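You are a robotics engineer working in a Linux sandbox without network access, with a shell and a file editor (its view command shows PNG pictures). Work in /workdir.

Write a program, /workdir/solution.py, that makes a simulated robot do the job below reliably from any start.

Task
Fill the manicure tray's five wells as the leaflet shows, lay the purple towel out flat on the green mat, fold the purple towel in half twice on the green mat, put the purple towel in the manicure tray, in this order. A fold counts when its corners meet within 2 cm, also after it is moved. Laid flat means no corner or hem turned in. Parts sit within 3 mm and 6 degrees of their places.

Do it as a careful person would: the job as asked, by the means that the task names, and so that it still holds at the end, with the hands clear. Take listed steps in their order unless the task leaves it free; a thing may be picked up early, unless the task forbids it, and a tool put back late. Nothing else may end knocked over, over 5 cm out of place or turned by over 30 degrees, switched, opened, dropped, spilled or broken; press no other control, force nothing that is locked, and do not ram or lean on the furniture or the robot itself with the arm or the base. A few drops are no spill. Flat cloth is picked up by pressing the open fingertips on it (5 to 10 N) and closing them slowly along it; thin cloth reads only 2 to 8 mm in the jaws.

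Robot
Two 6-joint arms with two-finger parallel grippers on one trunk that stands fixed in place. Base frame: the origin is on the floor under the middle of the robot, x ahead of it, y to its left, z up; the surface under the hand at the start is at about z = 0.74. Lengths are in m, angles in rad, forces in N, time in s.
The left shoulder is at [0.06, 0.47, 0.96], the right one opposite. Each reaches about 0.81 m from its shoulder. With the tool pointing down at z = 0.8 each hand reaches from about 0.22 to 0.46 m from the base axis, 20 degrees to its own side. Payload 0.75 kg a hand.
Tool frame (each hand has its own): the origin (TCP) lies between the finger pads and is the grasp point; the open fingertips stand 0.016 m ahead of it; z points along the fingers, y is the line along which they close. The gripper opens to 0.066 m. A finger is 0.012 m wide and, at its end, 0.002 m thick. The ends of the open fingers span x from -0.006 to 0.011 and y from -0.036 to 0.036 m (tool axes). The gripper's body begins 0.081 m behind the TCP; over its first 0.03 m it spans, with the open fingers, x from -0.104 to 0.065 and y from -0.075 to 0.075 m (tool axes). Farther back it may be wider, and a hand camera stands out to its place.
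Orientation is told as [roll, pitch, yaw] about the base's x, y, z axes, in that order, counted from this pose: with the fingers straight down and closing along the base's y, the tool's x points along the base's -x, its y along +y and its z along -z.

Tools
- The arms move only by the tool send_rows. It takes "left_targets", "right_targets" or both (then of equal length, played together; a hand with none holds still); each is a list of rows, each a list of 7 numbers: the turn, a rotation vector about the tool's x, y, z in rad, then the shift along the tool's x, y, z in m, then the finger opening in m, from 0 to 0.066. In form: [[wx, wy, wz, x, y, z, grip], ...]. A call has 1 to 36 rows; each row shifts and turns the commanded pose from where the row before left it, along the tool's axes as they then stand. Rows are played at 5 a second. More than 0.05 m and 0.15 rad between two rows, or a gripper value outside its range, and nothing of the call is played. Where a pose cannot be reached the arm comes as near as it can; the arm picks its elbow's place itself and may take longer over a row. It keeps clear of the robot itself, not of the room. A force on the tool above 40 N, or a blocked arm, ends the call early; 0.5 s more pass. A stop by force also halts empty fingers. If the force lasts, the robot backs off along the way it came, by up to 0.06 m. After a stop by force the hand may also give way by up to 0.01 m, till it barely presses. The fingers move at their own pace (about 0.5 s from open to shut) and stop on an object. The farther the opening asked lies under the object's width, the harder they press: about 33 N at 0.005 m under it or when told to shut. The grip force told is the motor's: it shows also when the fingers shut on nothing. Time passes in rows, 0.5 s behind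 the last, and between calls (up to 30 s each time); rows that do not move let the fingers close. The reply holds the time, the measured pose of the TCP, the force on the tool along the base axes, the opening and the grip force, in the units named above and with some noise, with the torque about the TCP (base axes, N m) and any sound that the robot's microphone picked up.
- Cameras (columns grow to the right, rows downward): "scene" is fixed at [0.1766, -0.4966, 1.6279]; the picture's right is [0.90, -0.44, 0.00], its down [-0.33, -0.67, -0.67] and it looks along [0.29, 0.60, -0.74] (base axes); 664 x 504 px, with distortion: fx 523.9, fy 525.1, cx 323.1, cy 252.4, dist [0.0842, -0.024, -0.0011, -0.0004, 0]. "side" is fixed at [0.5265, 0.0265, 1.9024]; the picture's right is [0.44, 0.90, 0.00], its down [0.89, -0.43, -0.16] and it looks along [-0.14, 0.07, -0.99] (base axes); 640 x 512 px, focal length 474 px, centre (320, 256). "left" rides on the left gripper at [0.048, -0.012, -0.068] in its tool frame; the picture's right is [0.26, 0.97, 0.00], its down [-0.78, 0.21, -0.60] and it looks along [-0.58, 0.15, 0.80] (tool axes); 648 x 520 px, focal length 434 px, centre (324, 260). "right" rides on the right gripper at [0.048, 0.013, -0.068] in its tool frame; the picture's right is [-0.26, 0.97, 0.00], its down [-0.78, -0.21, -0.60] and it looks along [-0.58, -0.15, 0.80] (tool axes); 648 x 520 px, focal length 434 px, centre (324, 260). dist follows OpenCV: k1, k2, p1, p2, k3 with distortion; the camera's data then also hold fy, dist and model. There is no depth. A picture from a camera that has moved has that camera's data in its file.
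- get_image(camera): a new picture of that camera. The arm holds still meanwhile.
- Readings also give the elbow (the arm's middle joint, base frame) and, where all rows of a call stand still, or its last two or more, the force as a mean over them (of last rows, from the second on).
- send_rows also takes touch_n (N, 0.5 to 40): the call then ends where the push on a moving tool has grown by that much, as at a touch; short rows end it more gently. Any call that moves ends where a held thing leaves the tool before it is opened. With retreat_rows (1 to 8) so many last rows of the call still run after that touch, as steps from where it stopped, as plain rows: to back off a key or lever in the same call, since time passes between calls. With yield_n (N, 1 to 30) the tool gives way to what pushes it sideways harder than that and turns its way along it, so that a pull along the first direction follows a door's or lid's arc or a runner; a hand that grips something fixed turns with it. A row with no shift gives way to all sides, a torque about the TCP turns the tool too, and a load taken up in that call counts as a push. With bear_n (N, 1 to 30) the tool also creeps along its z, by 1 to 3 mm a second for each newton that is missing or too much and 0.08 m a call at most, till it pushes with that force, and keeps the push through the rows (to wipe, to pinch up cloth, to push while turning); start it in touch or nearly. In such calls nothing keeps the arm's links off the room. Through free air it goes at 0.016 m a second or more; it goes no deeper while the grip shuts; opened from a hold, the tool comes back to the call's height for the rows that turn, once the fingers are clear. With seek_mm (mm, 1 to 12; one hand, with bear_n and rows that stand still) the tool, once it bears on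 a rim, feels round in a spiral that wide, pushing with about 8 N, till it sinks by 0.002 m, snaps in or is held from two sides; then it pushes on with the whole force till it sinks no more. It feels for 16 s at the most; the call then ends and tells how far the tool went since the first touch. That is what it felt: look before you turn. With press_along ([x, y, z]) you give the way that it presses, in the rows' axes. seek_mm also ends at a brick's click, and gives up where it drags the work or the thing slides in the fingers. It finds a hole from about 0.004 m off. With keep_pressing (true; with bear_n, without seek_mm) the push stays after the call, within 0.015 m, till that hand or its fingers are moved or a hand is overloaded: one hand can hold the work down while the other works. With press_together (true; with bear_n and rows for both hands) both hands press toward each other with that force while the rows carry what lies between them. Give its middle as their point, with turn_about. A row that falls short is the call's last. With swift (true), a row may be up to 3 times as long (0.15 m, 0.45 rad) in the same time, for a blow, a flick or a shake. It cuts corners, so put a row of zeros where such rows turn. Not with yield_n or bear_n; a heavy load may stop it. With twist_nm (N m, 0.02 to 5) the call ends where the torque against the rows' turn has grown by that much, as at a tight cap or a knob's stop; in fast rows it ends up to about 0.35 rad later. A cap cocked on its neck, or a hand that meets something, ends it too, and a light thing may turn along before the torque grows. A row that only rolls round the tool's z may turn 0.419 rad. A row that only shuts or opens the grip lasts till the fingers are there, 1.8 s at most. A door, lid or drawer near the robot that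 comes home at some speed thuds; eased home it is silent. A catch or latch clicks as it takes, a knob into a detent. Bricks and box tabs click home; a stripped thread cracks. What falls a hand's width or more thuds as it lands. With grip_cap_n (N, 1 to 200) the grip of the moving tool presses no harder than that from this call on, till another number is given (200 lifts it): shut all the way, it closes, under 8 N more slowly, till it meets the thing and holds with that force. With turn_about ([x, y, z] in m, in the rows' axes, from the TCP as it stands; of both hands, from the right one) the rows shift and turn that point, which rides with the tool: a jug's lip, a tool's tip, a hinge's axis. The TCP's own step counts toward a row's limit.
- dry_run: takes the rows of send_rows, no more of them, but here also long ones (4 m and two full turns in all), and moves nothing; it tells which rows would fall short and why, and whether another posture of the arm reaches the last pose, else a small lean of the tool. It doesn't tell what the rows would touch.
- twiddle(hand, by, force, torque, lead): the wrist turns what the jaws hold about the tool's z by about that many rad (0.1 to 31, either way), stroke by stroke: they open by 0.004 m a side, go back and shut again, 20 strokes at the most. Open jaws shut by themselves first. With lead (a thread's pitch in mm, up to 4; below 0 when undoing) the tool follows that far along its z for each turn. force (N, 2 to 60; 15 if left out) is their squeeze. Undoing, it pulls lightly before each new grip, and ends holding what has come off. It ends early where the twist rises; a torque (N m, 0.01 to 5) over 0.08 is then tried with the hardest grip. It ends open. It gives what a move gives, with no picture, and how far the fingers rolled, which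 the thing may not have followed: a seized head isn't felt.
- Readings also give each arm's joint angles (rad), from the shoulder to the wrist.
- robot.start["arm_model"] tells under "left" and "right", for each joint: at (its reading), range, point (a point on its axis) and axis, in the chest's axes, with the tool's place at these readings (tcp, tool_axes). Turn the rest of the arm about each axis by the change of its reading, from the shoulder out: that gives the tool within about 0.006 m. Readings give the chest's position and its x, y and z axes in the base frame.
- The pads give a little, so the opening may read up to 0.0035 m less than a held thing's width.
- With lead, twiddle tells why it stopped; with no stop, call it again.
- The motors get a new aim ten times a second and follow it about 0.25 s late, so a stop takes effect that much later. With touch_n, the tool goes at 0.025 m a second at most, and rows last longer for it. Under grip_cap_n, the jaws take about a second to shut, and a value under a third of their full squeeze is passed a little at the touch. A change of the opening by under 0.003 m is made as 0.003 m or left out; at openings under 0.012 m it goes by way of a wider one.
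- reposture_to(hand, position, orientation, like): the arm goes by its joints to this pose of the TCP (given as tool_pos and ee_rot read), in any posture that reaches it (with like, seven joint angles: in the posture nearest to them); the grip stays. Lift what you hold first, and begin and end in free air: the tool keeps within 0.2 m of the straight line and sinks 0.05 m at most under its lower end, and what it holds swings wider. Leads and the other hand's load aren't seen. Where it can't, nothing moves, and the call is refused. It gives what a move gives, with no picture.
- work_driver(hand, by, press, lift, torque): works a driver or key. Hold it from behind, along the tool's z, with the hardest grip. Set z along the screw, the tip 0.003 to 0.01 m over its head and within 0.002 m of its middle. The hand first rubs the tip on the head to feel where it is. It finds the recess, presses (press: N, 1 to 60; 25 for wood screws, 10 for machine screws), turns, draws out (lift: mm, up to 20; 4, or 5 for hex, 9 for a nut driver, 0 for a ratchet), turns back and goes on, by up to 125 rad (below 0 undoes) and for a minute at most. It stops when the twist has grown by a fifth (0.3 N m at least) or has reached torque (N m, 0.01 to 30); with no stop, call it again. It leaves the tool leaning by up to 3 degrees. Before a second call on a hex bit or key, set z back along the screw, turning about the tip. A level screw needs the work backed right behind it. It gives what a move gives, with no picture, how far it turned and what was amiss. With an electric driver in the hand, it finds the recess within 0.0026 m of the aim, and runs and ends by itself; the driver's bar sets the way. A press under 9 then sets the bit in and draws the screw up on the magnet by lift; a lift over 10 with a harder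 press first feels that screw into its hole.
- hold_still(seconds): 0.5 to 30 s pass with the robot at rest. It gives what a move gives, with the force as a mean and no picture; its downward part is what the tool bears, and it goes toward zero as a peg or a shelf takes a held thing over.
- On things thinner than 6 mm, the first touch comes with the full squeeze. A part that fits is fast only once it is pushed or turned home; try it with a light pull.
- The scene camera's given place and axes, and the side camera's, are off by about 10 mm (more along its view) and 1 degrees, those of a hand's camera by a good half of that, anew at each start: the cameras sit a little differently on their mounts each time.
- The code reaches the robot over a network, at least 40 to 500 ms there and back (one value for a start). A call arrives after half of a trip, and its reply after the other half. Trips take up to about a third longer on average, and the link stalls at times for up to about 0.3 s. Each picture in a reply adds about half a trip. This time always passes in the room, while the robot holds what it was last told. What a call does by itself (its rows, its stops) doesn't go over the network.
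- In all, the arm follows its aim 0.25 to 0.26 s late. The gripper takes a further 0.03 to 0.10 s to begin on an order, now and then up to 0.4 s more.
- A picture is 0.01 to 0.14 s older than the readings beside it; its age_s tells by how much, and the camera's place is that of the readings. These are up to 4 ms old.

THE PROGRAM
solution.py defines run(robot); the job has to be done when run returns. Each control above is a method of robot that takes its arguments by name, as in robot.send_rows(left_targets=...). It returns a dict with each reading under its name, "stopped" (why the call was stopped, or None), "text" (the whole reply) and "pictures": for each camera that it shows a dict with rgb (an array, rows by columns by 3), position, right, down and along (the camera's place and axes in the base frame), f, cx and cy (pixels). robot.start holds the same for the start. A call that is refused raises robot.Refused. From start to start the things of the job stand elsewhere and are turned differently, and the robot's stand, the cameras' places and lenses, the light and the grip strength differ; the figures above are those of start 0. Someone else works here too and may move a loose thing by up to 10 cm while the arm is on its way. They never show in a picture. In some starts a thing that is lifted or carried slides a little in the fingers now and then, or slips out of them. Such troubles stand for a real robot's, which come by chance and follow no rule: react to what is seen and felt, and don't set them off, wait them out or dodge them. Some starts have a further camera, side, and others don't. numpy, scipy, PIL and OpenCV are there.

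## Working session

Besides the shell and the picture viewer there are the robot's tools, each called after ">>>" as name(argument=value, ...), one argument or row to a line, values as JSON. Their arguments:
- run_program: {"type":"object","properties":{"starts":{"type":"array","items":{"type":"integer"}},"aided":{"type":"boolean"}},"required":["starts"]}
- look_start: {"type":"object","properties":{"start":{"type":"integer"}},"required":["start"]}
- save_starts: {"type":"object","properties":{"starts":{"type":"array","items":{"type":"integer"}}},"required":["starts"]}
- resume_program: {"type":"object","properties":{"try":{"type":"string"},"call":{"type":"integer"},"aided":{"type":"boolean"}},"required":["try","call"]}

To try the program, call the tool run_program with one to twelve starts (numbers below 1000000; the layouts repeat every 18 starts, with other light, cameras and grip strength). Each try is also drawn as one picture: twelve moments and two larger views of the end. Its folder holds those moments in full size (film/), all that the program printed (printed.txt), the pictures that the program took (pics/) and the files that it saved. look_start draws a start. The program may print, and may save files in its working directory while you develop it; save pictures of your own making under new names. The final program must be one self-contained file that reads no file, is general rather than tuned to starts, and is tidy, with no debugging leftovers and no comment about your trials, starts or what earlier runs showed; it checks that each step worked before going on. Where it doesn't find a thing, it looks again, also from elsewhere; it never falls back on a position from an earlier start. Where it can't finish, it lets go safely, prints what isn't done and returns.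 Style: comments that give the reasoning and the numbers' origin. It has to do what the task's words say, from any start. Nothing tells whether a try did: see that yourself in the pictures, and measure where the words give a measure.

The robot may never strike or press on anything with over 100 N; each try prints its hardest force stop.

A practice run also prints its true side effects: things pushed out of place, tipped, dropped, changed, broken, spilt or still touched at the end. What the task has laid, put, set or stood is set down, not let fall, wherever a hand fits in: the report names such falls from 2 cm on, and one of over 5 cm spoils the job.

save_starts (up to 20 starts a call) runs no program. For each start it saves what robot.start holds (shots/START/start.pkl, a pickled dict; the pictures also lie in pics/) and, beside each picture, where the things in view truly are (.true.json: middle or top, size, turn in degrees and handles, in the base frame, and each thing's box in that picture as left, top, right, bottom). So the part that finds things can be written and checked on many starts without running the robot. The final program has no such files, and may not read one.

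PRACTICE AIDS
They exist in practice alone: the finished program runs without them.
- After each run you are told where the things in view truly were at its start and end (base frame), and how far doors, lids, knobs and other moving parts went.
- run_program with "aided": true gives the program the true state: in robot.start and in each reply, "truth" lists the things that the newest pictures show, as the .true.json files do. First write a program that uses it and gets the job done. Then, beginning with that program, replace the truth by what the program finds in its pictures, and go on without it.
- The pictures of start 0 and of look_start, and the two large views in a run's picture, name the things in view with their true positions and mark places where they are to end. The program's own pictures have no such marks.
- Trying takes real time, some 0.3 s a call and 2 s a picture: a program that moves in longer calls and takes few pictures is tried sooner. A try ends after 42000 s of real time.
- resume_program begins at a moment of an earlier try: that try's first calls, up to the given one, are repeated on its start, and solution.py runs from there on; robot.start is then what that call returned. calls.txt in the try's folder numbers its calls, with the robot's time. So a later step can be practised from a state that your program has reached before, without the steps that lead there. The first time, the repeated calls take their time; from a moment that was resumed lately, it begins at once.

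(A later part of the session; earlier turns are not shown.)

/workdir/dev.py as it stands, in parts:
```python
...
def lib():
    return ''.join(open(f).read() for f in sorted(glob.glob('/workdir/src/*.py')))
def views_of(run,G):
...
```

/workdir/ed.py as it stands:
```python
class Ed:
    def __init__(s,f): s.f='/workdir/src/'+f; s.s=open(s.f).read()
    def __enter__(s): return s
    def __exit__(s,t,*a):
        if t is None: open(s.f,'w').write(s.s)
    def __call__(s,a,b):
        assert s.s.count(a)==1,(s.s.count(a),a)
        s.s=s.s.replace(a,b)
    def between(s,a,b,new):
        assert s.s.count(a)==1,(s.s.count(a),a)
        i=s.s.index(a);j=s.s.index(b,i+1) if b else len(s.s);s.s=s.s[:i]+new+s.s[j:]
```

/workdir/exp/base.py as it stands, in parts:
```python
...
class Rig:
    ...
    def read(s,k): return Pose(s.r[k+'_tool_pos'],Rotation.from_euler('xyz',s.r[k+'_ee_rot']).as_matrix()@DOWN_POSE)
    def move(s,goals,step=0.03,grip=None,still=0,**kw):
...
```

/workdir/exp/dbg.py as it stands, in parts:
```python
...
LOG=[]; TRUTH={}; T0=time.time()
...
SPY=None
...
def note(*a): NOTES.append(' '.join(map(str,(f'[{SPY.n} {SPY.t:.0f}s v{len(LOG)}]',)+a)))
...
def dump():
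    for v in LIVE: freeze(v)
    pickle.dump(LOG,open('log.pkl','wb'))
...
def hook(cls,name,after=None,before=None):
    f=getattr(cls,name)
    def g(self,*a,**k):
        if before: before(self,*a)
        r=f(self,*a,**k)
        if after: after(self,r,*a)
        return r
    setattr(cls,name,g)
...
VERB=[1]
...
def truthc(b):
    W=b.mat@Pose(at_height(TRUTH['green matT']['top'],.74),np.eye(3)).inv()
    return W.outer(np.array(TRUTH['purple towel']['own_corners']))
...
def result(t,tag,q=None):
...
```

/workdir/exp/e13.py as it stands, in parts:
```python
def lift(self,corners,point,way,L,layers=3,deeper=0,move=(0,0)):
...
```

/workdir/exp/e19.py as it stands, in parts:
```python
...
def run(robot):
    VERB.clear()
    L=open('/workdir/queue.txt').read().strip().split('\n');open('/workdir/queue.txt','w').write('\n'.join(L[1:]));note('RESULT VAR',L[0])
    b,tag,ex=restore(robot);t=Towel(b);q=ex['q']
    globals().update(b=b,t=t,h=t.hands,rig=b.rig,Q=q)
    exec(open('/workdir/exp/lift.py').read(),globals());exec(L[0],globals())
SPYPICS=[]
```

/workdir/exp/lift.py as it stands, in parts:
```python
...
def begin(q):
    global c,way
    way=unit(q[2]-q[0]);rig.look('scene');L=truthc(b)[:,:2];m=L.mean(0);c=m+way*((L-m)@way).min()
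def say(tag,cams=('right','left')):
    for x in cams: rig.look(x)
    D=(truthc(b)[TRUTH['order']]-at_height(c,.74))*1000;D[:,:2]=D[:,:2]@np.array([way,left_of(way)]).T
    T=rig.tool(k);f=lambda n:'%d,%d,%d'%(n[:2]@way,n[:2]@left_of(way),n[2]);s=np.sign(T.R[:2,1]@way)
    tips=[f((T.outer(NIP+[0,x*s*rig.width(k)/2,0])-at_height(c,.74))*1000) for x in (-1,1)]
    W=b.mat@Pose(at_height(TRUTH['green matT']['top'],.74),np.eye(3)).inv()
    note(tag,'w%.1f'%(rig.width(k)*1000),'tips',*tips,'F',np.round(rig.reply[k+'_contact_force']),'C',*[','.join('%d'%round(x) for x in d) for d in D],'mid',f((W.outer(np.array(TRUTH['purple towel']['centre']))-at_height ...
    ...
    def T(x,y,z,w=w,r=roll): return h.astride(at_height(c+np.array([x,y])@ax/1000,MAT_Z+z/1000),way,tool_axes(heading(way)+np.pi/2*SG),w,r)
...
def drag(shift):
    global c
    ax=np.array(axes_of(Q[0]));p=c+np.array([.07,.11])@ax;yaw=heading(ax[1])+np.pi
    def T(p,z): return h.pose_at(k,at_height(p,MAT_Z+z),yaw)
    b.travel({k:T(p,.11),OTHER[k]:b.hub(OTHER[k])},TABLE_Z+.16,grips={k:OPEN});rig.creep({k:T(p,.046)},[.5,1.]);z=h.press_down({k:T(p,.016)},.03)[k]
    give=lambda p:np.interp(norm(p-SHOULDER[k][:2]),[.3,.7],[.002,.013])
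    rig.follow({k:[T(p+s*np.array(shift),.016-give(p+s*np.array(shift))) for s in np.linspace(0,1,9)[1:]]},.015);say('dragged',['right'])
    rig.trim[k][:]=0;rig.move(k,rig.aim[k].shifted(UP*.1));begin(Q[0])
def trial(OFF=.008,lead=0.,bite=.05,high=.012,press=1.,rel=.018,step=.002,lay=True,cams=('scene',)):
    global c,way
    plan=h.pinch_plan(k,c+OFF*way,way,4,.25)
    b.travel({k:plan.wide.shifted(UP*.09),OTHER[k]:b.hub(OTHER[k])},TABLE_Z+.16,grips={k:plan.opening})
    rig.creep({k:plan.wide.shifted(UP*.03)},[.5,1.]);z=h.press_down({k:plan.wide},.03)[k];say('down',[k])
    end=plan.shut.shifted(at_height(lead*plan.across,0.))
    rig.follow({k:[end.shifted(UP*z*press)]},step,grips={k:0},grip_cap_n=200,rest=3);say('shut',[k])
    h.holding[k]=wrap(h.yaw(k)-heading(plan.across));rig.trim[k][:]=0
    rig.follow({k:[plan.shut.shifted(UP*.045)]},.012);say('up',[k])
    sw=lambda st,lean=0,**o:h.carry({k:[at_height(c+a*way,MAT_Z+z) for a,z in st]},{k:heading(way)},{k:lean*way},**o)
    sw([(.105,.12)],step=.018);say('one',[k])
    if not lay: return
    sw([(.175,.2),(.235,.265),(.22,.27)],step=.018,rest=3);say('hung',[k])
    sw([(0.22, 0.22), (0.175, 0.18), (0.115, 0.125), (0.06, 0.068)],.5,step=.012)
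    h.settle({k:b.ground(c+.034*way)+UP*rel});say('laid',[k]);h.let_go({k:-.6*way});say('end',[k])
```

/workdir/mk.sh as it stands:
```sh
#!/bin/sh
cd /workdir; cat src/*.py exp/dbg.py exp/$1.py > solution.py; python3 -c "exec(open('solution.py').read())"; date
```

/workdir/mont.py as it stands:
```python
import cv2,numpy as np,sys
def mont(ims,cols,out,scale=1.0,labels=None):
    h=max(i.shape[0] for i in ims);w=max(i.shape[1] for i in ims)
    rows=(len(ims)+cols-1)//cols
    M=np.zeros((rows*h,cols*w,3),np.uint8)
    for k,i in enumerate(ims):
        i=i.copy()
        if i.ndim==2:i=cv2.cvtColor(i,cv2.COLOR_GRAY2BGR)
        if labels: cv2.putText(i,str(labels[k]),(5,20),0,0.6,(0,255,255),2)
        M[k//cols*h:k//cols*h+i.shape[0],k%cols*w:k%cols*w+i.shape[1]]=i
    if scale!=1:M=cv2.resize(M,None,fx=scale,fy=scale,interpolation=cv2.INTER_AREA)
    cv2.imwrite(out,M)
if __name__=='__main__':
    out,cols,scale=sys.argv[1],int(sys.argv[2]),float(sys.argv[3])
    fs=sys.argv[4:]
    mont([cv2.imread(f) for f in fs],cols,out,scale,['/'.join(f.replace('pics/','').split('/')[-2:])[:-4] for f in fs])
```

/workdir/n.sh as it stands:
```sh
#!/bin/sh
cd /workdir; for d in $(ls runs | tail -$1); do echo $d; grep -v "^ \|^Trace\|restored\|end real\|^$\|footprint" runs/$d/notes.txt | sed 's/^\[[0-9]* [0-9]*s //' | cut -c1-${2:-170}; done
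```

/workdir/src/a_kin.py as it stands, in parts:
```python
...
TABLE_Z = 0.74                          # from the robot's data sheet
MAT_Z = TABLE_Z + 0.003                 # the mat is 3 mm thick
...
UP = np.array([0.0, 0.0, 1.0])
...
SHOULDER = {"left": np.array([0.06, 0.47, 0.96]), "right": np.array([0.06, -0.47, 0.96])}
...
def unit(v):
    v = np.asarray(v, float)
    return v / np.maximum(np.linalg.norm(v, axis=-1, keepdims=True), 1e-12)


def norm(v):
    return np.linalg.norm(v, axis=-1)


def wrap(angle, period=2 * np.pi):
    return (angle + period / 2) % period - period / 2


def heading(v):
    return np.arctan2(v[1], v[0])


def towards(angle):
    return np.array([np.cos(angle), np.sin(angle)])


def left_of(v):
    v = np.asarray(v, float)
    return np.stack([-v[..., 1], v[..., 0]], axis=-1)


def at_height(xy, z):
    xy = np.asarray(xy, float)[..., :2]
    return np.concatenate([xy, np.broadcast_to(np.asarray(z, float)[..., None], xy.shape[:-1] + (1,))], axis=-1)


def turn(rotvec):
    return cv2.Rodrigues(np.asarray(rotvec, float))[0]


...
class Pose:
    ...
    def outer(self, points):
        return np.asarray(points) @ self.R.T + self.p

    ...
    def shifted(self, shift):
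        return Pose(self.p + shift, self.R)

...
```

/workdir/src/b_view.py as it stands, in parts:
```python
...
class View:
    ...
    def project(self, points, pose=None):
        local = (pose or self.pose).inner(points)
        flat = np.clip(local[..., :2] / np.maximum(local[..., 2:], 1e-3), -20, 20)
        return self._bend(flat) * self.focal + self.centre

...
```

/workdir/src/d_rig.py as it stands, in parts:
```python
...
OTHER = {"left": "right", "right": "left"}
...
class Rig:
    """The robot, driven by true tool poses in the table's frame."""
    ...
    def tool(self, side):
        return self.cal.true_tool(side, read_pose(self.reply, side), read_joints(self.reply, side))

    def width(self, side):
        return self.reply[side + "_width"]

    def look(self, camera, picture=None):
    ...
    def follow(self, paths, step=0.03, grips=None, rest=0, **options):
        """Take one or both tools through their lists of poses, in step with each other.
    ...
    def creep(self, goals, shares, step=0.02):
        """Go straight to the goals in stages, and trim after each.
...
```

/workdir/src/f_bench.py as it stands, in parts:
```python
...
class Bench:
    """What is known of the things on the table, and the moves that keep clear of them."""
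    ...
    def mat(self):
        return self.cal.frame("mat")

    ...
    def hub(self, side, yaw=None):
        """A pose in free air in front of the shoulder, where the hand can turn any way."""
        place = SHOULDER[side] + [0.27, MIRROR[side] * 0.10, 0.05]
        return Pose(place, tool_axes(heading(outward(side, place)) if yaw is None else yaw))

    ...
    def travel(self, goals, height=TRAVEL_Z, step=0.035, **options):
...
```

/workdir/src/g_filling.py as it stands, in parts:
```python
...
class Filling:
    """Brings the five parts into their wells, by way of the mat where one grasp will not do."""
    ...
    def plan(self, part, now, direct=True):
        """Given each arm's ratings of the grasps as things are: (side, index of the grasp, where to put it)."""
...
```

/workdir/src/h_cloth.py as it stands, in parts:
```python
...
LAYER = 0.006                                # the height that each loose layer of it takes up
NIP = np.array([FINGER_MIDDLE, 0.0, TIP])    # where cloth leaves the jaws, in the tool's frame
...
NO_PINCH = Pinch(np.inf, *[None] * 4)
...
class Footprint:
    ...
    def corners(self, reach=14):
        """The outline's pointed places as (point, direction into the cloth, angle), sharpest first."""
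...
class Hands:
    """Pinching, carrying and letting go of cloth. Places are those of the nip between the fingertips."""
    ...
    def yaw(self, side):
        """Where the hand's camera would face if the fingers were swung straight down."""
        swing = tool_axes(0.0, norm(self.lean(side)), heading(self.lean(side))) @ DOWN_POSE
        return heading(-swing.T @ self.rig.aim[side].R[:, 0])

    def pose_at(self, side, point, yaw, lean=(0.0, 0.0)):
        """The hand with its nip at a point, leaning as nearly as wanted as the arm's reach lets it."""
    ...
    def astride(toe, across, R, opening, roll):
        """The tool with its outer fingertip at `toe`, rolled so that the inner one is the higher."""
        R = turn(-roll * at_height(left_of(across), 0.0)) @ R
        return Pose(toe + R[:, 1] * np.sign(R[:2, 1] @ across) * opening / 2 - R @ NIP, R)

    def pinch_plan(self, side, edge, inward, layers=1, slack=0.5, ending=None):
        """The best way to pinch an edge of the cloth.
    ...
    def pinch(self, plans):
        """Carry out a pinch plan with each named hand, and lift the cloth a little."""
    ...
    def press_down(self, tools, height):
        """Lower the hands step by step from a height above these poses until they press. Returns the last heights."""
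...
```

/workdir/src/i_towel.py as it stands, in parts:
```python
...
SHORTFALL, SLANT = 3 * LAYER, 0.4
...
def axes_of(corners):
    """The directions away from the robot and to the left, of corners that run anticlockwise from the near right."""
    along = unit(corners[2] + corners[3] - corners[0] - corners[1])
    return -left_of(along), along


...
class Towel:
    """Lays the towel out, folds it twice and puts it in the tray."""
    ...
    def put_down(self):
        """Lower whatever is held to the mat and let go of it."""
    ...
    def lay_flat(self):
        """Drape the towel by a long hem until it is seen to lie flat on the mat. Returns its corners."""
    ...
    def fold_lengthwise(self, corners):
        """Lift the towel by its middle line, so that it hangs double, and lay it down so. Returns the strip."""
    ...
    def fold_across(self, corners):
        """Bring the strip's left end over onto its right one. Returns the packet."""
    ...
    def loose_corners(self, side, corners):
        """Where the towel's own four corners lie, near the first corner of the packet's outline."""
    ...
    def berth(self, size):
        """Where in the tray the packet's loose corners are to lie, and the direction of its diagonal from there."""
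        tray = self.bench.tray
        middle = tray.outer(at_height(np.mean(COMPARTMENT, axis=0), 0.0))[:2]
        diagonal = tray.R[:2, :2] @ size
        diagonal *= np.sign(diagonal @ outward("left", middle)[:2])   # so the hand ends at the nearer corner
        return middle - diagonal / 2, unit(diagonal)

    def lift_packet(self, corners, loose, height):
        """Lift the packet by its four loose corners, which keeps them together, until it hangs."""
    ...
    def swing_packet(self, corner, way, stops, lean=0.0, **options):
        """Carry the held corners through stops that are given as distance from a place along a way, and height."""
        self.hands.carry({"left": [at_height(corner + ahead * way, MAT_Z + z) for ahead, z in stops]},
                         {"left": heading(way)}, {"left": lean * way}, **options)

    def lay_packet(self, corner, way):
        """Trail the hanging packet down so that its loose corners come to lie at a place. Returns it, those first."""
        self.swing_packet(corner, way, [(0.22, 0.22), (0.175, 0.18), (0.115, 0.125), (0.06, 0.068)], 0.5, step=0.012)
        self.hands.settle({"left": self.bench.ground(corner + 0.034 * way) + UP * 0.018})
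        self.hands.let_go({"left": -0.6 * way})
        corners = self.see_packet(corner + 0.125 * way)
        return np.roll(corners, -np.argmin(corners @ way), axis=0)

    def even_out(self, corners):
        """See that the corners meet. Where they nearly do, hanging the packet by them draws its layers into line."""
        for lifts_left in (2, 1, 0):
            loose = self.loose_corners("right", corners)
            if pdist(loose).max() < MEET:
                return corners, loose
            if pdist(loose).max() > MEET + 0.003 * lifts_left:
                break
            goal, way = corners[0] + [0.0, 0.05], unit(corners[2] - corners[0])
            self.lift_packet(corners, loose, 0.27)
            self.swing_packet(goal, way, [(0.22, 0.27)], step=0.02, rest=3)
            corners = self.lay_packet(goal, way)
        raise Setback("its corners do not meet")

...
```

>>> resume_program(
  try="066_start38",
  call=457,
  aided=true,
)

```text
start 38: the program ran to its end; ended at 905 s after 37 calls; force stops 0; side effects: none; picture: runs/087_start38/film.png
truly, at the start (base frame, m): manicure tray middle [0.6, 0.459, 0.751], turned 2.0 degrees; red polish bottle middle [0.36, 0.207, 0.775], turned -31.0 degrees; remover bottle middle [0.385, 0.361, 0.789], turned 8.0 degrees; cuticle cream jar middle [0.405, 0.465, 0.76], turned -149.0 degrees; pink polish bottle middle [0.385, -0.377, 0.775], turned -110.0 degrees; nail buffer block middle [0.378, -0.27, 0.785], turned 90.0 degrees; purple towel middle [0.584, -0.3, 0.762], its own corners [[0.534, -0.203, 0.743], [0.549, -0.337, 0.742], [0.652, -0.415, 0.743], [0.621, -0.148, 0.747]], 28% lying open; green mat top [0.561, 0.07, 0.743], turned 90.0 degrees; manicure tray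 top [0.568, 0.458, 0.746], turned 92.0 degrees
truly, at the end (base frame, m): manicure tray middle [0.598, 0.459, 0.751], turned 3.0 degrees; red polish bottle middle [0.704, 0.408, 0.783], turned -88.0 degrees; remover bottle middle [0.697, 0.563, 0.797], turned -88.0 degrees; cuticle cream jar middle [0.702, 0.461, 0.768], turned 80.0 degrees; pink polish bottle middle [0.706, 0.36, 0.783], turned -87.0 degrees; nail buffer block middle [0.699, 0.514, 0.793], turned 2.0 degrees; purple towel middle [0.456, 0.163, 0.755], its own corners [[0.386, 0.064, 0.755], [0.388, 0.063, 0.765], [0.383, 0.078, 0.766], [0.388, 0.072, 0.746]], 26% lying open; green mat top [0.561, 0.07, 0.743], turned 90.0 degrees; manicure tray top [0.567, 0.458, 0.746], turned 93.0 degrees; purple round bead middle [0.506, -0.59, 0.753], turned -90.0 degrees; white round bead middle [0.556, -0.54, 0.753], turned -90.0 degrees; black round bead middle [0.556, -0.59, 0.753], turned -90.0 degrees; gold flat bead middle [0.606, -0.54, 0.75], turned -90.0 degrees; red round bead middle [0.606, -0.59, 0.753], turned -90.0 degrees
[37 905s v12] end real 262 cpu 1 MB 167
```

```bash
cd /workdir && ./n.sh 4
```

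```text
084_start38
v0] RESULT VAR k='right';begin(Q[0]);trial()
v4] down w66.0 tips -7,0,2 57,0,14 F [-10. -10.  21.] C 7,0,6 4,2,18 4,-4,32 19,3,32 mid 121,0,15
v5] shut w9.9 tips 58,-2,8 68,-2,11 F [ -8. -10.  19.] C 58,-4,12 50,-1,37 51,-3,52 57,6,42 mid 125,-1,15
v6] up w9.4 tips 48,0,33 57,0,35 F [ 1.  2. -6.] C 47,-1,37 40,2,62 42,-1,77 47,8,67 mid 119,-1,19
v7] one w9.4 tips 100,0,120 109,0,121 F [-14. -16.  -1.] C 100,-1,124 98,2,151 103,0,164 106,8,153 mid 132,-1,56
v8] hung w9.4 tips 218,0,241 224,0,248 F [ 0.  1. -7.] C 216,-1,245 198,4,263 191,3,277 201,11,272 mid 223,-6,165
v8]    laid r w9.2 nip[421 -82  29] miss[-3 -2 -9] 
v9] laid w9.2 tips 33,-1,26 41,-1,30 F [-1.  0.  2.] C 33,-3,30 21,0,54 20,-2,69 26,6,61 mid 111,-8,17
v9]    open r w27.4 nip[420 -83  27] miss[-2 -1 -7] 
v10] end w66.0 tips -19,1,93 41,1,116 F [-1. -1. -6.] C -2,4,6 -9,3,14 -12,-1,25 -1,9,26 mid 110,-8,15
085_start38
v0] RESULT VAR begin(Q[0]);trial()
v4] down w64.6 tips -8,-2,2 54,-3,15 F [-10.  16.  17.] C 3,-5,6 -1,-4,17 0,-11,31 13,-3,32 mid 118,-3,15
v5] shut w8.7 tips 38,-6,8 47,-6,11 F [ 1. -9. 11.] C 31,-10,6 34,-8,30 34,-7,54 36,2,45 mid 107,-4,15
v6] up w8.0 tips 55,3,33 63,3,36 F [  6. -13.  -6.] C 48,0,30 50,1,54 49,0,79 52,10,70 mid 118,0,18
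v7] one w6.9 tips 106,4,104 113,3,103 F [ 1. -1. -6.] C 2,9,6 106,-4,125 113,-11,147 113,1,140 mid 130,3,37
v8] hung w6.9 tips 217,0,258 224,0,258 F [ 20. -18.   6.] C 138,-63,6 218,-6,280 224,-11,303 224,1,295 mid 221,0,151
v8]    laid l w6.9 nip[419 -84  22] miss[-1  1 -1] 
v9] laid w6.9 tips 30,-1,20 37,-1,22 F [-0. -1.  3.] C 122,-71,6 26,-4,42 25,-6,66 29,7,57 mid 122,2,19
v9]    open l w24.8 nip[417 -85  19] miss[1 1 1] 
v10] end w66.0 tips -11,5,94 51,3,110 F [  6. -16.  -4.] C 122,-71,6 -2,-5,6 -15,-11,17 -7,3,20 mid 122,2,17
086_start38
v0] RESULT VAR begin(Q[0]);trial(lead=.015,rel=.03)
v4] down w64.6 tips -7,-2,2 55,-2,15 F [-8. 16. 16.] C 4,-2,6 1,-1,17 1,-8,31 15,1,31 mid 119,-1,15
v5] shut w9.2 tips 49,-4,9 57,-4,11 F [  5. -16.  10.] C 49,-10,9 42,1,39 42,1,53 48,5,44 mid 116,-1,15
v6] up w8.7 tips 59,6,30 67,6,33 F [-0.  1. -6.] C 59,1,31 51,10,61 50,9,75 57,13,66 mid 127,4,18
v7] one w8.7 tips 104,3,104 112,3,104 F [ 2. -2. -7.] C 103,-1,104 106,-1,136 109,-6,148 113,1,139 mid 140,6,44
v8] hung w8.7 tips 215,0,260 224,0,260 F [ 16. -13.   4.] C 216,-5,260 217,0,292 220,-4,304 225,2,295 mid 218,4,180
v8]    laid l w8.5 nip[420 -84  33] miss[-1  1  0] 
v9] laid w8.5 tips 30,-1,31 38,-1,33 F [ 2. -4.  3.] C 31,-7,30 24,3,61 23,0,75 30,6,67 mid 99,4,18
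v9]    open l w26.7 nip[419 -84  32] miss[-1  0  0] 
v10] end w65.5 tips -11,4,106 51,3,122 F [ 10. -24.  -3.] C -20,-10,6 -27,-15,16 -15,-19,27 -7,-6,28 mid 97,3,15
087_start38
v0] RESULT VAR begin(Q[0]);drag([0,.2]);trial(rel=.03)
v4] dragged w65.5 tips 267,147,11 306,95,11 F [10. -8.  2.] C 161,116,6 158,117,15 156,111,29 170,119,29 mid 276,112,15
v6] down w65.5 tips -6,1,0 57,0,11 F [-9. 10. 15.] C 5,0,6 3,2,19 3,-6,32 17,2,31 mid 119,-2,15
v7] shut w9.9 tips 43,-7,5 53,-7,8 F [ 1. -4. 13.] C 43,-9,13 36,-7,38 38,-8,53 44,2,43 mid 112,-7,15
v8] up w9.4 tips 52,3,41 62,3,44 F [ 7. -9. -5.] C 53,1,48 45,3,74 47,-1,89 52,11,79 mid 118,-2,21
v9] one w9.4 tips 101,4,112 110,4,112 F [ 3. -1. -6.] C 102,2,119 101,3,146 108,1,160 110,13,148 mid 135,0,51
v10] hung w9.4 tips 215,2,274 224,2,274 F [-13.   5.  -6.] C 216,-1,280 216,1,307 223,0,321 224,11,309 mid 214,-2,197
v10]    laid l w9.4 nip[413 112  32] miss[-1  1  0] 
v11] laid w9.4 tips 30,-1,30 38,-1,34 F [-4.  5.  3.] C 29,-4,36 16,-1,59 13,-6,75 21,7,67 mid 103,-6,18
v11]    open l w27.4 nip[413 111  32] miss[-1  2  0] 
v12] end w66.0 tips -9,2,103 48,1,136 F [-1.  1. -5.] C -12,-2,6 -19,-5,15 -19,-7,25 -10,5,26 mid 101,-6,15
```

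```bash
cd /workdir && cat show.py | head -30; cat > exp/v1.py <<'E'
from dev import *
exec(lib())
ims=[]
for run,I in (('085_start38',(3,5,7,9)),('087_start38',(5,7,9,11))):
    V=views_of(run,globals())
    for i in I:
        v=V[i];c=v.project(np.array(v.e['truth']['purple towel']['own_corners'])[:3]).mean(0)
        ims.append(cv2.resize(cv2.getRectSubPix(v.bgr,(300,300),tuple(map(float,c))),(380,380),interpolation=cv2.INTER_CUBIC))
cv2.imwrite('v/m.png',np.vstack([np.hstack(ims[i:i+4]) for i in (0,4)]))
E
python3 - < exp/v1.py
```

```text
"""show.py run cols scale idx... : logged views with overlays"""
import sys,os
from dev import *
G={};exec(lib(),G);globals().update({k:v for k,v in G.items() if k[:2]!='__'})
def draw(v):
    e=v.e;im=v.bgr.copy()
    fr={k:Pose(at_height(e['x'][e['slot'][k]],.74),turn_z(e['x'][e['slot'][k]][2])) for k in LANDMARKS}
    if os.environ.get('T'):
        mark_landmark(v,'tray',fr['tray'],.12)
        if 'tray' in v.marks: dots(im,v.project(v.pose.outer(v.marks['tray'])),(0,0,255),1)
        P=np.vstack([fr['tray'].outer(rect(np.zeros(3),LANDMARKS['tray'],0,.022,60))]+[fr['tray'].outer(at_height(p.well.p[:2]+(circle(4)*1.414 if p.square else circle(24))*(p.radius+.002),.022)) for p in PARTS])
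        dots(im,v.project(P),(255,255,0),1)
    if 'fit' in e:
        p=PARTS[e['fit'][0]];P=Pose(*e['fit'][1:3]);dots(im,v.project(P.outer(rim(v,p,P)[0])),(0,255,255),1)
    for pts,col in e.get('pts',[]): dots(im,v.project(np.array(pts)),col,3 if len(pts)<10 else 1)
    if os.environ.get('C') and 'purple towel' in e['truth']:
        for k,q in enumerate(v.project(np.array(e['truth']['purple towel']['own_corners']))):
            dots(im,q,(0,255,0),2);cv2.putText(im,str(k),tuple(np.clip(q+4,-99,999).astype(int).tolist()),0,.6,(0,255,0),2)
    return im
if __name__=='__main__':
    if os.path.exists('v/m.png'): os.remove('v/m.png')
    ims=[];lab=[]
    for a in sys.argv[3:]:
        if '_' in a: V=views_of(a.replace('_','_start'),G);r=a;continue
        for i in (range(*map(int,a.split(':'))) if ':' in a else [int(a)]):
            ims.append(draw(V[i]));lab.append(f'{r} {i} {V.log[i]["cam"]}')
    mont(ims,int(sys.argv[1]),'v/m.png',float(sys.argv[2]),lab)
```

View /workdir/v/m.png

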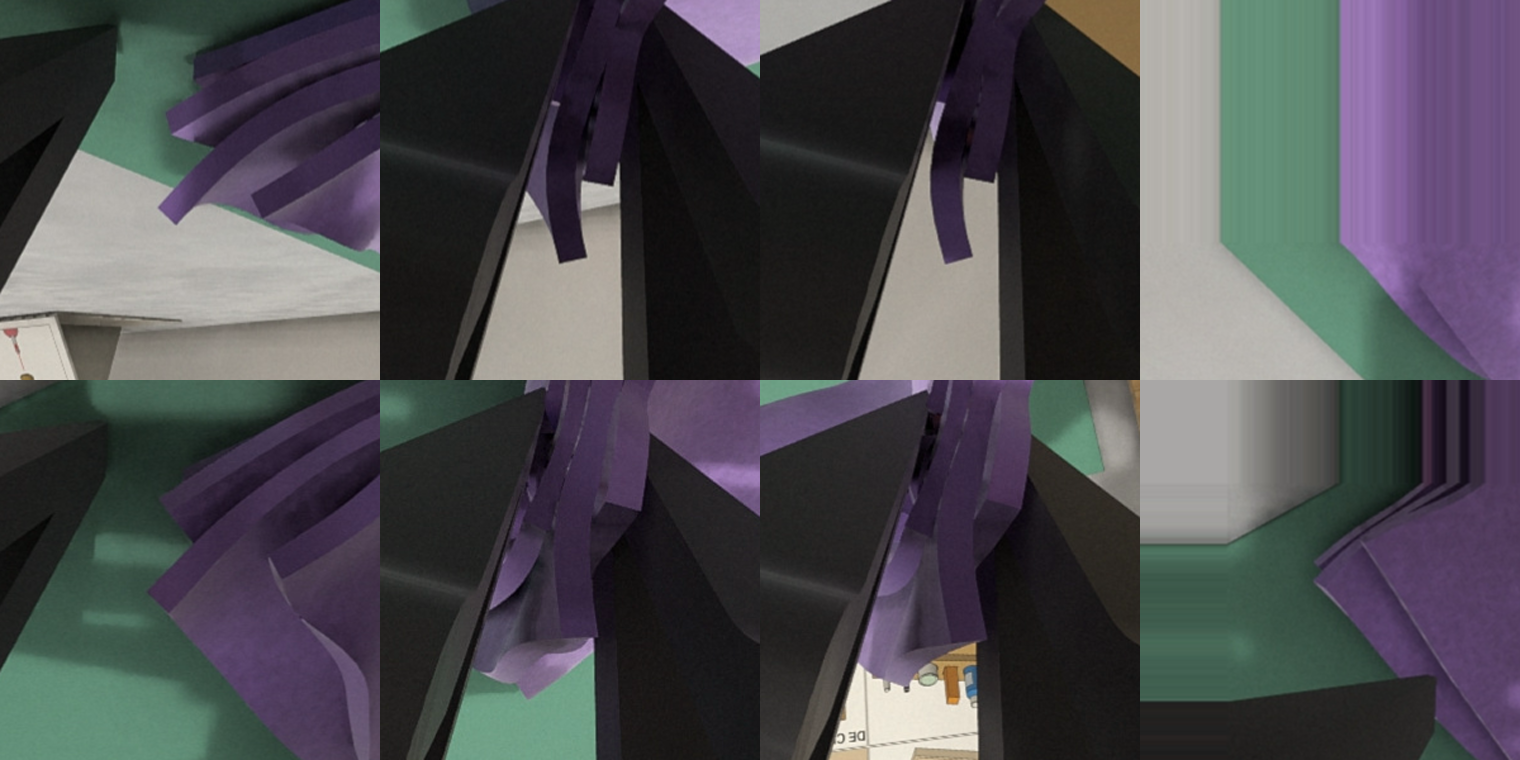

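```bash
cd /workdir && python3 - <<'E'
s=open('exp/lift.py').read()
s=s.replace("""    rig.follow({k:[end.shifted(UP*z*press)]},step,grips={k:0},grip_cap_n=200,rest=3);say('shut',[k])
    h.holding[k]=wrap(h.yaw(k)-heading(plan.across));rig.trim[k][:]=0
    rig.follow({k:[plan.shut.shifted(UP*.045)]},.012)""","""    path=[end]
    if cap:
        a=plan.across;R=turn(.012/plan.opening*at_height(left_of(a),0.))@plan.wide.R;pin=c+(OFF+.05)*way;path=[]
        for w in np.linspace(plan.opening,0,9)[1:]:
            r=min(cap,high/max(w,1e-3));path.append(h.astride(at_height(pin+a*(lead-w*np.cos(r)),MAT_Z+max(0,.005-w/2)*np.sin(r)),a,R,w,r))
        path=[T.shifted(-at_height(a,0.)*lead*max(0,.67-i/3)) for i,T in enumerate(path)]
    rig.follow({k:[T.shifted(UP*z*press) for T in path]},step,grips={k:0},grip_cap_n=200,rest=3);say('shut',[k])
    h.holding[k]=wrap(h.yaw(k)-heading(plan.across));rig.trim[k][:]=0
    rig.follow({k:[path[-1].shifted(UP*.045-at_height(plan.across,0.)*lead)]},.012)""").replace("lay=True,cams","cap=0,lay=True,cams")
open('exp/lift.py','w').write(s)
E
cat > queue.txt <<'E'
begin(Q[0]);trial(cap=.65,step=.003,lay=0)
begin(Q[0]);drag([0,.23]);trial(cap=.65,lead=.005,step=.003,rel=.024)
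begin(Q[0]);drag([0,.23]);trial(cap=.8,high=.016,lead=.005,step=.003,lay=0)
E
./mk.sh e19
```

```text
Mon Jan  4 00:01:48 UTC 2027
```

>>> resume_program(
  try="066_start38",
  call=457,
  aided=true,
)

```text
start 38: the program ran to its end; ended at 875 s after 16 calls; force stops 0; side effects: man towel is still touched; picture: runs/088_start38/film.png
truly, at the start (base frame, m): manicure tray middle [0.6, 0.459, 0.751], turned 2.0 degrees; red polish bottle middle [0.36, 0.207, 0.775], turned -31.0 degrees; remover bottle middle [0.385, 0.361, 0.789], turned 8.0 degrees; cuticle cream jar middle [0.405, 0.465, 0.76], turned -149.0 degrees; pink polish bottle middle [0.385, -0.377, 0.775], turned -110.0 degrees; nail buffer block middle [0.378, -0.27, 0.785], turned 90.0 degrees; purple towel middle [0.584, -0.3, 0.762], its own corners [[0.534, -0.203, 0.743], [0.549, -0.337, 0.742], [0.652, -0.415, 0.743], [0.621, -0.148, 0.747]], 28% lying open; green mat top [0.561, 0.07, 0.743], turned 90.0 degrees; manicure tray top [0.568, 0.458, 0.746], turned 92.0 degrees
truly, at the end (base frame, m): manicure tray middle [0.598, 0.459, 0.751], turned 3.0 degrees; red polish bottle middle [0.704, 0.408, 0.783], turned -88.0 degrees; remover bottle middle [0.697, 0.563, 0.797], turned -88.0 degrees; cuticle cream jar middle [0.702, 0.461, 0.768], turned 80.0 degrees; pink polish bottle middle [0.706, 0.36, 0.783], turned -87.0 degrees; nail buffer block middle [0.699, 0.514, 0.793], turned 2.0 degrees; purple towel middle [0.471, -0.003, 0.779], its own corners [[0.462, -0.029, 0.872], [0.471, -0.031, 0.894], [0.462, -0.021, 0.888], [0.386, -0.103, 0.746]], 25% lying open; green mat top [0.561, 0.07, 0.743], turned 90.0 degrees; manicure tray top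 [0.567, 0.458, 0.746], turned 93.0 degrees; purple round bead middle [0.506, -0.59, 0.753], turned -90.0 degrees; white round bead middle [0.556, -0.54, 0.753], turned -90.0 degrees; black round bead middle [0.556, -0.59, 0.753], turned -90.0 degrees; gold flat bead middle [0.606, -0.54, 0.75], turned -90.0 degrees; red round bead middle [0.606, -0.59, 0.753], turned -90.0 degrees
[16 875s v7] end real 86 cpu 1 MB 167
```

>>> resume_program(
  try="066_start38",
  call=457,
  aided=true,
)

```text
start 38: the program ran to its end; ended at 907 s after 37 calls; force stops 0; side effects: none; picture: runs/089_start38/film.png
truly, at the start (base frame, m): manicure tray middle [0.6, 0.459, 0.751], turned 2.0 degrees; red polish bottle middle [0.36, 0.207, 0.775], turned -31.0 degrees; remover bottle middle [0.385, 0.361, 0.789], turned 8.0 degrees; cuticle cream jar middle [0.405, 0.465, 0.76], turned -149.0 degrees; pink polish bottle middle [0.385, -0.377, 0.775], turned -110.0 degrees; nail buffer block middle [0.378, -0.27, 0.785], turned 90.0 degrees; purple towel middle [0.584, -0.3, 0.762], its own corners [[0.534, -0.203, 0.743], [0.549, -0.337, 0.742], [0.652, -0.415, 0.743], [0.621, -0.148, 0.747]], 28% lying open; green mat top [0.561, 0.07, 0.743], turned 90.0 degrees; manicure tray top [0.568, 0.458, 0.746], turned 92.0 degrees
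truly, at the end (base frame, m): manicure tray middle [0.598, 0.459, 0.751], turned 3.0 degrees; red polish bottle middle [0.704, 0.408, 0.783], turned -88.0 degrees; remover bottle middle [0.697, 0.563, 0.797], turned -88.0 degrees; cuticle cream jar middle [0.702, 0.461, 0.768], turned 80.0 degrees; pink polish bottle middle [0.706, 0.36, 0.783], turned -87.0 degrees; nail buffer block middle [0.699, 0.514, 0.793], turned 2.0 degrees; purple towel middle [0.457, 0.193, 0.755], its own corners [[0.383, 0.095, 0.751], [0.387, 0.095, 0.765], [0.384, 0.11, 0.766], [0.385, 0.101, 0.746]], 26% lying open; green mat top [0.561, 0.07, 0.743], turned 90.0 degrees; manicure tray top [0.567, 0.458, 0.746], turned 93.0 degrees; purple round bead middle [0.506, -0.59, 0.753], turned -90.0 degrees; white round bead middle [0.556, -0.54, 0.753], turned -90.0 degrees; black round bead middle [0.556, -0.59, 0.753], turned -90.0 degrees; gold flat bead middle [0.606, -0.54, 0.75], turned -90.0 degrees; red round bead middle [0.606, -0.59, 0.753], turned -90.0 degrees
[37 907s v12] end real 282 cpu 1 MB 166
```

>>> resume_program(
  try="066_start38",
  call=457,
  aided=true,
)

```text
start 38: the program ran to its end; ended at 891 s after 27 calls; force stops 0; side effects: man towel is still touched; picture: runs/090_start38/film.png
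truly, at the start (base frame, m): manicure tray middle [0.6, 0.459, 0.751], turned 2.0 degrees; red polish bottle middle [0.36, 0.207, 0.775], turned -31.0 degrees; remover bottle middle [0.385, 0.361, 0.789], turned 8.0 degrees; cuticle cream jar middle [0.405, 0.465, 0.76], turned -149.0 degrees; pink polish bottle middle [0.385, -0.377, 0.775], turned -110.0 degrees; nail buffer block middle [0.378, -0.27, 0.785], turned 90.0 degrees; purple towel middle [0.584, -0.3, 0.762], its own corners [[0.534, -0.203, 0.743], [0.549, -0.337, 0.742], [0.652, -0.415, 0.743], [0.621, -0.148, 0.747]], 28% lying open; green mat top [0.561, 0.07, 0.743], turned 90.0 degrees; manicure tray top [0.568, 0.458, 0.746], turned 92.0 degrees
truly, at the end (base frame, m): manicure tray middle [0.598, 0.459, 0.751], turned 3.0 degrees; red polish bottle middle [0.704, 0.408, 0.783], turned -88.0 degrees; remover bottle middle [0.697, 0.563, 0.797], turned -88.0 degrees; cuticle cream jar middle [0.702, 0.461, 0.768], turned 80.0 degrees; pink polish bottle middle [0.706, 0.36, 0.783], turned -87.0 degrees; nail buffer block middle [0.699, 0.514, 0.793], turned 2.0 degrees; purple towel middle [0.474, 0.229, 0.791], its own corners [[0.449, 0.202, 0.88], [0.453, 0.202, 0.902], [0.447, 0.212, 0.893], [0.451, 0.201, 0.86]], 18% lying open; green mat top [0.561, 0.07, 0.743], turned 90.0 degrees; manicure tray top [0.567, 0.458, 0.746], turned 93.0 degrees; purple round bead middle [0.506, -0.59, 0.753], turned -90.0 degrees; white round bead middle [0.556, -0.54, 0.753], turned -90.0 degrees; black round bead middle [0.556, -0.59, 0.753], turned -90.0 degrees; gold flat bead middle [0.606, -0.54, 0.75], turned -90.0 degrees; red round bead middle [0.606, -0.59, 0.753], turned -90.0 degrees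; manicure tray leaflet middle [0.9, 0.128, 0.873], turned -95.0 degrees
[27 890s v9] end real 180 cpu 1 MB 167
```

```bash
cd /workdir && ./n.sh 3
```

```text
088_start38
v0] RESULT VAR begin(Q[0]);trial(cap=.65,step=.003,lay=0)
v4] down w64.9 tips -8,-1,2 55,-2,15 F [-10.  17.  17.] C 5,-3,6 1,-1,17 1,-8,31 15,1,31 mid 119,-1,15
v5] shut w10.1 tips 47,2,7 56,1,12 F [ 4. -8.  9.] C 43,-4,8 38,4,27 33,5,50 38,14,42 mid 115,0,15
v6] up w9.9 tips 52,1,43 60,1,49 F [-7. 14.  0.] C 50,-4,44 43,2,63 34,1,86 42,11,79 mid 118,1,21
v7] one w7.1 tips 107,2,109 114,1,109 F [-2.  3. -5.] C 1,17,6 105,-4,132 109,-11,154 112,1,148 mid 131,3,39
089_start38
v0] RESULT VAR begin(Q[0]);drag([0,.23]);trial(cap=.65,lead=.005,step=.003,rel=.024)
v4] dragged w65.5 tips 291,163,11 330,111,11 F [ 8. -7.  3.] C 187,131,6 183,133,15 182,126,29 195,135,29 mid 301,129,15
v6] down w65.5 tips -5,0,0 58,0,11 F [-5.  3. 13.] C 5,0,6 2,1,18 3,-5,32 17,2,32 mid 119,-2,15
v7] shut w10.3 tips 50,-4,3 58,-4,9 F [-1. -3. 13.] C 49,-5,8 41,-3,19 25,-4,46 36,5,40 mid 115,-3,15
v8] up w9.7 tips 55,2,40 63,2,46 F [ 5. -7. -6.] C 55,2,45 47,3,56 29,1,82 39,10,77 mid 120,0,21
v9] one w9.4 tips 102,5,113 112,5,113 F [ 0. -1. -7.] C 104,4,119 104,5,133 106,3,163 110,13,153 mid 136,2,53
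v10] hung w9.4 tips 216,3,271 226,3,271 F [-12.   4.  -7.] C 218,3,277 218,4,291 222,3,321 225,13,311 mid 215,-1,197
v10]    laid l w9.4 nip[415 143  26] miss[-2 -1  0] 
v11] laid w9.4 tips 31,-1,24 39,-1,28 F [-4.  6.  3.] C 30,-2,29 23,-1,42 11,-3,71 19,7,64 mid 102,-5,17
v11]    open l w27.4 nip[415 142  26] miss[-2  0  0] 
v12] end w66.0 tips -10,2,99 47,1,131 F [ 1. -2. -6.] C -15,1,6 -21,0,11 -19,-4,25 -9,7,26 mid 101,-5,15
090_start38
v0] RESULT VAR begin(Q[0]);drag([0,.23]);trial(cap=.8,high=.016,lead=.005,step=.003,lay=0)
v4] dragged w65.5 tips 291,162,11 331,110,11 F [10. -7.  2.] C 187,130,6 184,133,15 182,126,29 196,134,29 mid 302,128,15
v6] down w65.8 tips -7,-1,0 57,-1,11 F [-1. -0. 11.] C 5,0,6 1,2,18 2,-5,31 18,2,33 mid 119,-1,15
v7] shut w9.9 tips 47,-2,2 54,-2,9 F [-4.  1. 11.] C 45,-3,7 31,1,21 17,-2,39 27,9,36 mid 114,-2,15
v8] up w9.2 tips 56,1,41 62,1,48 F [  7. -11.  -8.] C 54,2,47 41,5,60 25,0,78 35,11,75 mid 123,0,22
v9] one w8.5 tips 103,4,113 112,4,113 F [ 2. -0. -7.] C 104,5,120 104,7,140 106,4,162 111,14,153 mid 139,1,51
```

```bash
cd /workdir && python3 - <<'E'
from ed import Ed
with Ed('h_cloth.py') as r:
    r("""        # An arm gives the more, the farther it reaches; so much too deep presses with about 10 N.
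        gives = {side: np.interp(norm((tool.p - SHOULDER[side])[:2]), [0.3, 0.7], [0.002, 0.013]) for side, tool in tools.items()}
""","""        gives = {side: give(side, tool) for side, tool in tools.items()}
""")
    r("""def colour_steps(""","""def give(side, tool):
    \"\"\"How much too deep a command must be to press with about 10 N. The farther an arm reaches, the softer it is.\"\"\"
    return np.interp(norm((tool.p - SHOULDER[side])[:2]), [0.3, 0.7], [0.002, 0.013])


def colour_steps(""")
    r("""    def settle(self, points):""","""    def slide(self, side, start, end, height):
        \"\"\"Press the open fingertips on a pile of cloth, which is then this high, and draw it along the mat.\"\"\"
        rig = self.rig
        tools = [self.pose_at(side, at_height(point, MAT_Z + height), heading(start - end))
                 for point in np.linspace(start, end, 9)]
        self.bench.travel({side: tools[0].shifted(UP * 0.09), OTHER[side]: self.bench.hub(OTHER[side])}, TABLE_Z + 0.16)
        rig.creep({side: tools[0].shifted(UP * 0.03)}, [0.5, 1.0])
        self.press_down({side: tools[0]}, 0.03)
        rig.follow({side: [tool.shifted(-UP * give(side, tool)) for tool in tools[1:]]}, 0.015)
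        rig.trim[side][:] = 0
        rig.move(side, tools[-1].shifted(UP * 0.09))

    def settle(self, points):""")
with Ed('i_towel.py') as r:
    r("self.even_out(self.fold_across(strip))","self.even_out(self.draw_near(self.fold_across(strip)))")
    r("""    def see_packet(self, middle):""","""    def draw_near(self, corners):
        \"\"\"Slide the packet along the mat to where the left arm is stiff enough to pinch all four layers.\"\"\"
        start = corners.mean(axis=0) + [0.0, 0.015]
        end = np.array([min(start[0], 0.47), self.bench.mat.p[1] + 0.14])
        self.hands.slide("left", start, end, 0.016)
        return self.see_packet(end - [0.0, 0.02])

    def see_packet(self, middle):""")
    r('loose = self.loose_corners("right", corners)','loose = self.loose_corners("left", corners)')
    r("""        self.hands.pinch({"left": self.hands.pinch_plan("left", corner + 0.016 * way, way, 4, 0.25)})
""","""        plan = self.hands.pinch_plan("left", corner + OFF * way + LAT * left_of(way), towards(heading(way) + DIR), 4, 0.25)
        if plan is not NO_PINCH:
            plan = plan._replace(shut=plan.shut.shifted(at_height(LEAD * plan.across, 0.0)))
        self.hands.pinch({"left": plan})
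""")
    r("way) + UP * 0.018})","way) + UP * REL})")
    r("SHORTFALL, SLANT = 3 * LAYER, 0.4","SHORTFALL, SLANT = 3 * LAYER, 0.2\nOFF, LAT, DIR, LEAD, REL = 0.008, 0.0, 0.0, 0.008, 0.022")
    r("inset = 0.053 * away + 0.054 * along","inset = 0.05 * away + 0.05 * along")
E
cat > exp/e20.py <<'E'
SPYPICS=['up','laid','high']
def frame_note(t,tag,plan):
    t.rig.look('left');a=plan.across;T=t.rig.tool('left');s=np.sign(T.R[:2,1]@a);toe=T.outer(NIP-[0,s*t.rig.width('left')/2,0])
    D=(truthc(t.bench)[TRUTH['order']]-toe)*1000;D[:,:2]=D[:,:2]@np.array([a,left_of(a)]).T
    REC[tag]=dict(D=D,w=t.rig.width('left')*1000,z=(toe[2]-MAT_Z)*1000,v=len(LOG)-1,toe=toe)
REC={};ALL=[];CUR=[None,None]
_sp=Hands.spy
def spy(s,tag,sides):
    if CUR[1] and tag in('down','shut','up'): frame_note(CUR[0],tag,CUR[1])
    else: _sp(s,tag,sides)
Hands.spy=spy
hook(Hands,'pinch',before=lambda s,p:CUR.__setitem__(1,p.get('left') if p.get('left') and (p['left'].opening or 0)>.06 else None))
def rel(t,q):
    ax=np.array(axes_of(q));return (truthc(t.bench)[TRUTH['order'],:2]-q[0])@ax.T*1000
def measure(t,q):
    try: L=t.loose_corners('left',q)
    except Setback as e: note('##',e);L=None
    C=truthc(t.bench)[:,:2]
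    return (C if L is None or pdist(L).max()>.03 else L),pdist(C).max()*1000
TMAX=2500
@spied
def run(robot):
    VERB.clear();b=Bench(Rig(robot));Filling(b).run();t=Towel(b);CUR[0]=t;rng=np.random.default_rng()
    while SPY.t<TMAX-400:
        try:
            globals().update(SLANT=float(rng.choice([.1,.22])));t.put_down();q=t.lay_flat();note('RESULT slant',SLANT)
            q=t.fold_across(t.fold_lengthwise(q));q=t.draw_near(q);result(t,'slid',q)
            for i in range(4):
                L,sp=measure(t,q)
                if sp>30 or SPY.t>TMAX: break
                P=dict(OFF=rng.choice([.002,.009]),LAT=0.,DIR=rng.choice([-.3,0,0,.3]),LEAD=rng.choice([0,.008,.016]),REL=rng.choice([.016,.026]));globals().update(P)
                REC.clear();REC.update(P=P,before=rel(t,q),i=i,stow=i==3 or (i>0 and sp<19 and rng.random()<.4))
                try:
                    if REC['stow']: goal,way=t.berth(np.array(axes_of(q))@(q[2]-q[0]))
                    else: way=unit(q[2]-q[0]);goal=np.array([q[0][0]+.008,b.mat.p[1]+.03])
                    H=.36 if REC['stow'] else .27
                    try: t.lift_packet(q,L,H)
                    finally:
                        if 'up' in REC: frame_note(t,'hung',CUR[1])
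                    t.swing_packet(goal,way,[(.22,H)],step=.02,rest=3);q=t.lay_packet(goal,way);REC['after']=rel(t,q);REC['land']=(q[0]-goal)@np.array([way,left_of(way)]).T*1000
                except Setback as e: REC['err']=str(e);raise
                finally: ALL.append(dict(REC));pickle.dump(ALL,open('lifts.pkl','wb'))
                if REC['stow']: measure(t,q);break
        except Setback as e: note('##',e)
    t.put_down()
E
./mk.sh e20; sed -n 40,80p exp/mock.py; S="0 2 4 9" python3 - < exp/mock.py 2>&1 | cut -c1-250
```

```text
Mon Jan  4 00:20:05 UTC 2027
    st,seen=load(st_i);rb=Fake(st);rig=Rig(rb);B=Bench(rig);t0=time.time()
    mx,my=seen['green matT']['top'][:2];tr=seen['manicure tray']
    rig.cal.put('mat',np.array([mx,my,0]));rig.cal.put('tray',np.r_[tr['centre'][:2],np.radians(tr['yaw'])])
    B.places={p:B.tray@p.well for p in PARTS}
    T=Towel(B);T.last_seen=np.array(seen['purple towel']['centre']);far=min(mx+.146,.685);y=my-.01;e=my-.185;x1=max(mx-.025,.46);sg=(-1)**st_i
    W=np.array([[.06,.24],[-.15,.05],[-.11,.01],[-.17,-.07],[.06,-.22]])*[1,sg]+[mx,.04]
    Footprint.hem_share=lambda s,a,b:float(min(norm(a-W[3]),norm(b-W[3]))<.02 or s.area>.1)
    c=B.tray.outer([[x,yy,0] for x,yy in((-.105,-.1),(.043,-.1),(.043,.1),(-.105,.1))])[:,:2]
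    Q=[shape(np.array(seen['purple towel']['corners'])[:,:2]),shape(W),box(far-.26,far,y-.198,y+.198),box(far-.293,far,y-.198,y+.198),box(x1-.137,x1+.01,my-.19,my+.213),box(x1-.137,x1+.01,e,e+.2),box(x1-.127,x1+.02,e+.03,e+.23),shape(c)]
    x=T.open_ground[0]
    Q2=[shape([[x,.03*g],[x-.08,-.07*g],[x,-.25*g],[x+.08,-.07*g]]) for g in(1,-1)]+[box(x1-.137,x1+.01,e,e+.2)]*4
    def see(spots,d=.4,z=0): T.hands.glance(np.array(spots),[],d);return Q.pop(0)
    def see_end(p,r,z=0): T.hands.glance(round_about(p,r),[],.28);return Q2.pop(0)
    T.see=see;T.see_end=see_end;L=[.36,.47];h0=T.hang
    def hang(k):
        try:h0(k)
        except Setback as ex: assert 'hang' in str(ex),ex
        return L.pop(0)
    T.hang=hang;MM[:]=[.02,.01,.01]
    try: T.stow(*T.even_out(T.fold_across(T.fold_lengthwise(T.lay_flat()))))
    except Exception: print(traceback.format_exc()[-700:])
    print('start',st_i,mx,my,'t %.0f cpu %.0f'%(rb.t,time.time()-t0))
    for k,v in rb.worst.items(): print('   ',*k,v)
start 0 0.461 0.17 t 421 cpu 11
start 2 0.561 0.07 t 425 cpu 13
start 4 0.511 0.12 t 413 cpu 13
start 9 0.511 0.07 t 419 cpu 17
    apart left even_out/loose_corners/travel 0.04
```

```bash
cd /workdir && sed -i 's/box(x1-.127,x1+.02,e+.03,e+.23),shape(c)/box(x1-.137,x1+.01,my+.02,my+.22),box(x1-.127,x1+.02,my+.02,my+.22),shape(c)/; s/T.even_out(T.fold_across(T.fold_lengthwise(T.lay_flat())))/T.even_out(T.draw_near(T.fold_across(T.fold_lengthwise(T.lay_flat()))))/' exp/mock.py; sed -i 's/goal, way = corners\[0\] + \[0.0, 0.05\], unit/goal, way = corners[0] + 0.008, unit/' src/i_towel.py;  V=1 S="0 2 3 4 9" python3 - < exp/mock.py 2>&1 | cut -c1-250; ./mk.sh e20; nproc
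```

```text
   posts left az0 el66 d170; az-57 el55 d169; az51 el53 d170;
   posts left az1 el66 d170; az-56 el55 d170; az51 el53 d170;
   posts left az-55 el48 d169; az-8 el65 d169; az59 el65 d169;
start 0 0.461 0.17 t 444 cpu 14
   posts left az-57 el55 d170; az-8 el65 d169; az47 el56 d170;
   posts left az-57 el55 d170; az-8 el65 d169; az48 el57 d169;
   posts left az-46 el50 d169; az60 el58 d170; az0 el64 d169;
start 2 0.561 0.07 t 437 cpu 15
   posts left az-57 el55 d170; az-8 el65 d169; az47 el56 d169;
   posts left az-57 el55 d170; az-8 el65 d169; az48 el57 d169;
   posts left az-45 el50 d170; az61 el58 d169; az0 el63 d170;
start 3 0.561 0.07 t 439 cpu 16
   posts left az0 el66 d169; az-57 el55 d169; az50 el53 d169;
   posts left az0 el66 d169; az-57 el55 d169; az50 el53 d170;
   posts left az-42 el49 d170; az63 el60 d170; az1 el62 d169;
start 4 0.511 0.12 t 438 cpu 15
   posts left az0 el65 d170; az-59 el56 d169; az49 el52 d169;
   posts left az0 el65 d169; az-59 el56 d169; az49 el53 d169;
   posts left az-5 el62 d199; az50 el45 d169; az82 el65 d169;
start 9 0.511 0.07 t 446 cpu 18
    apart left draw_near/slide/travel 0.031
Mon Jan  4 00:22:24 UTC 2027
2
```

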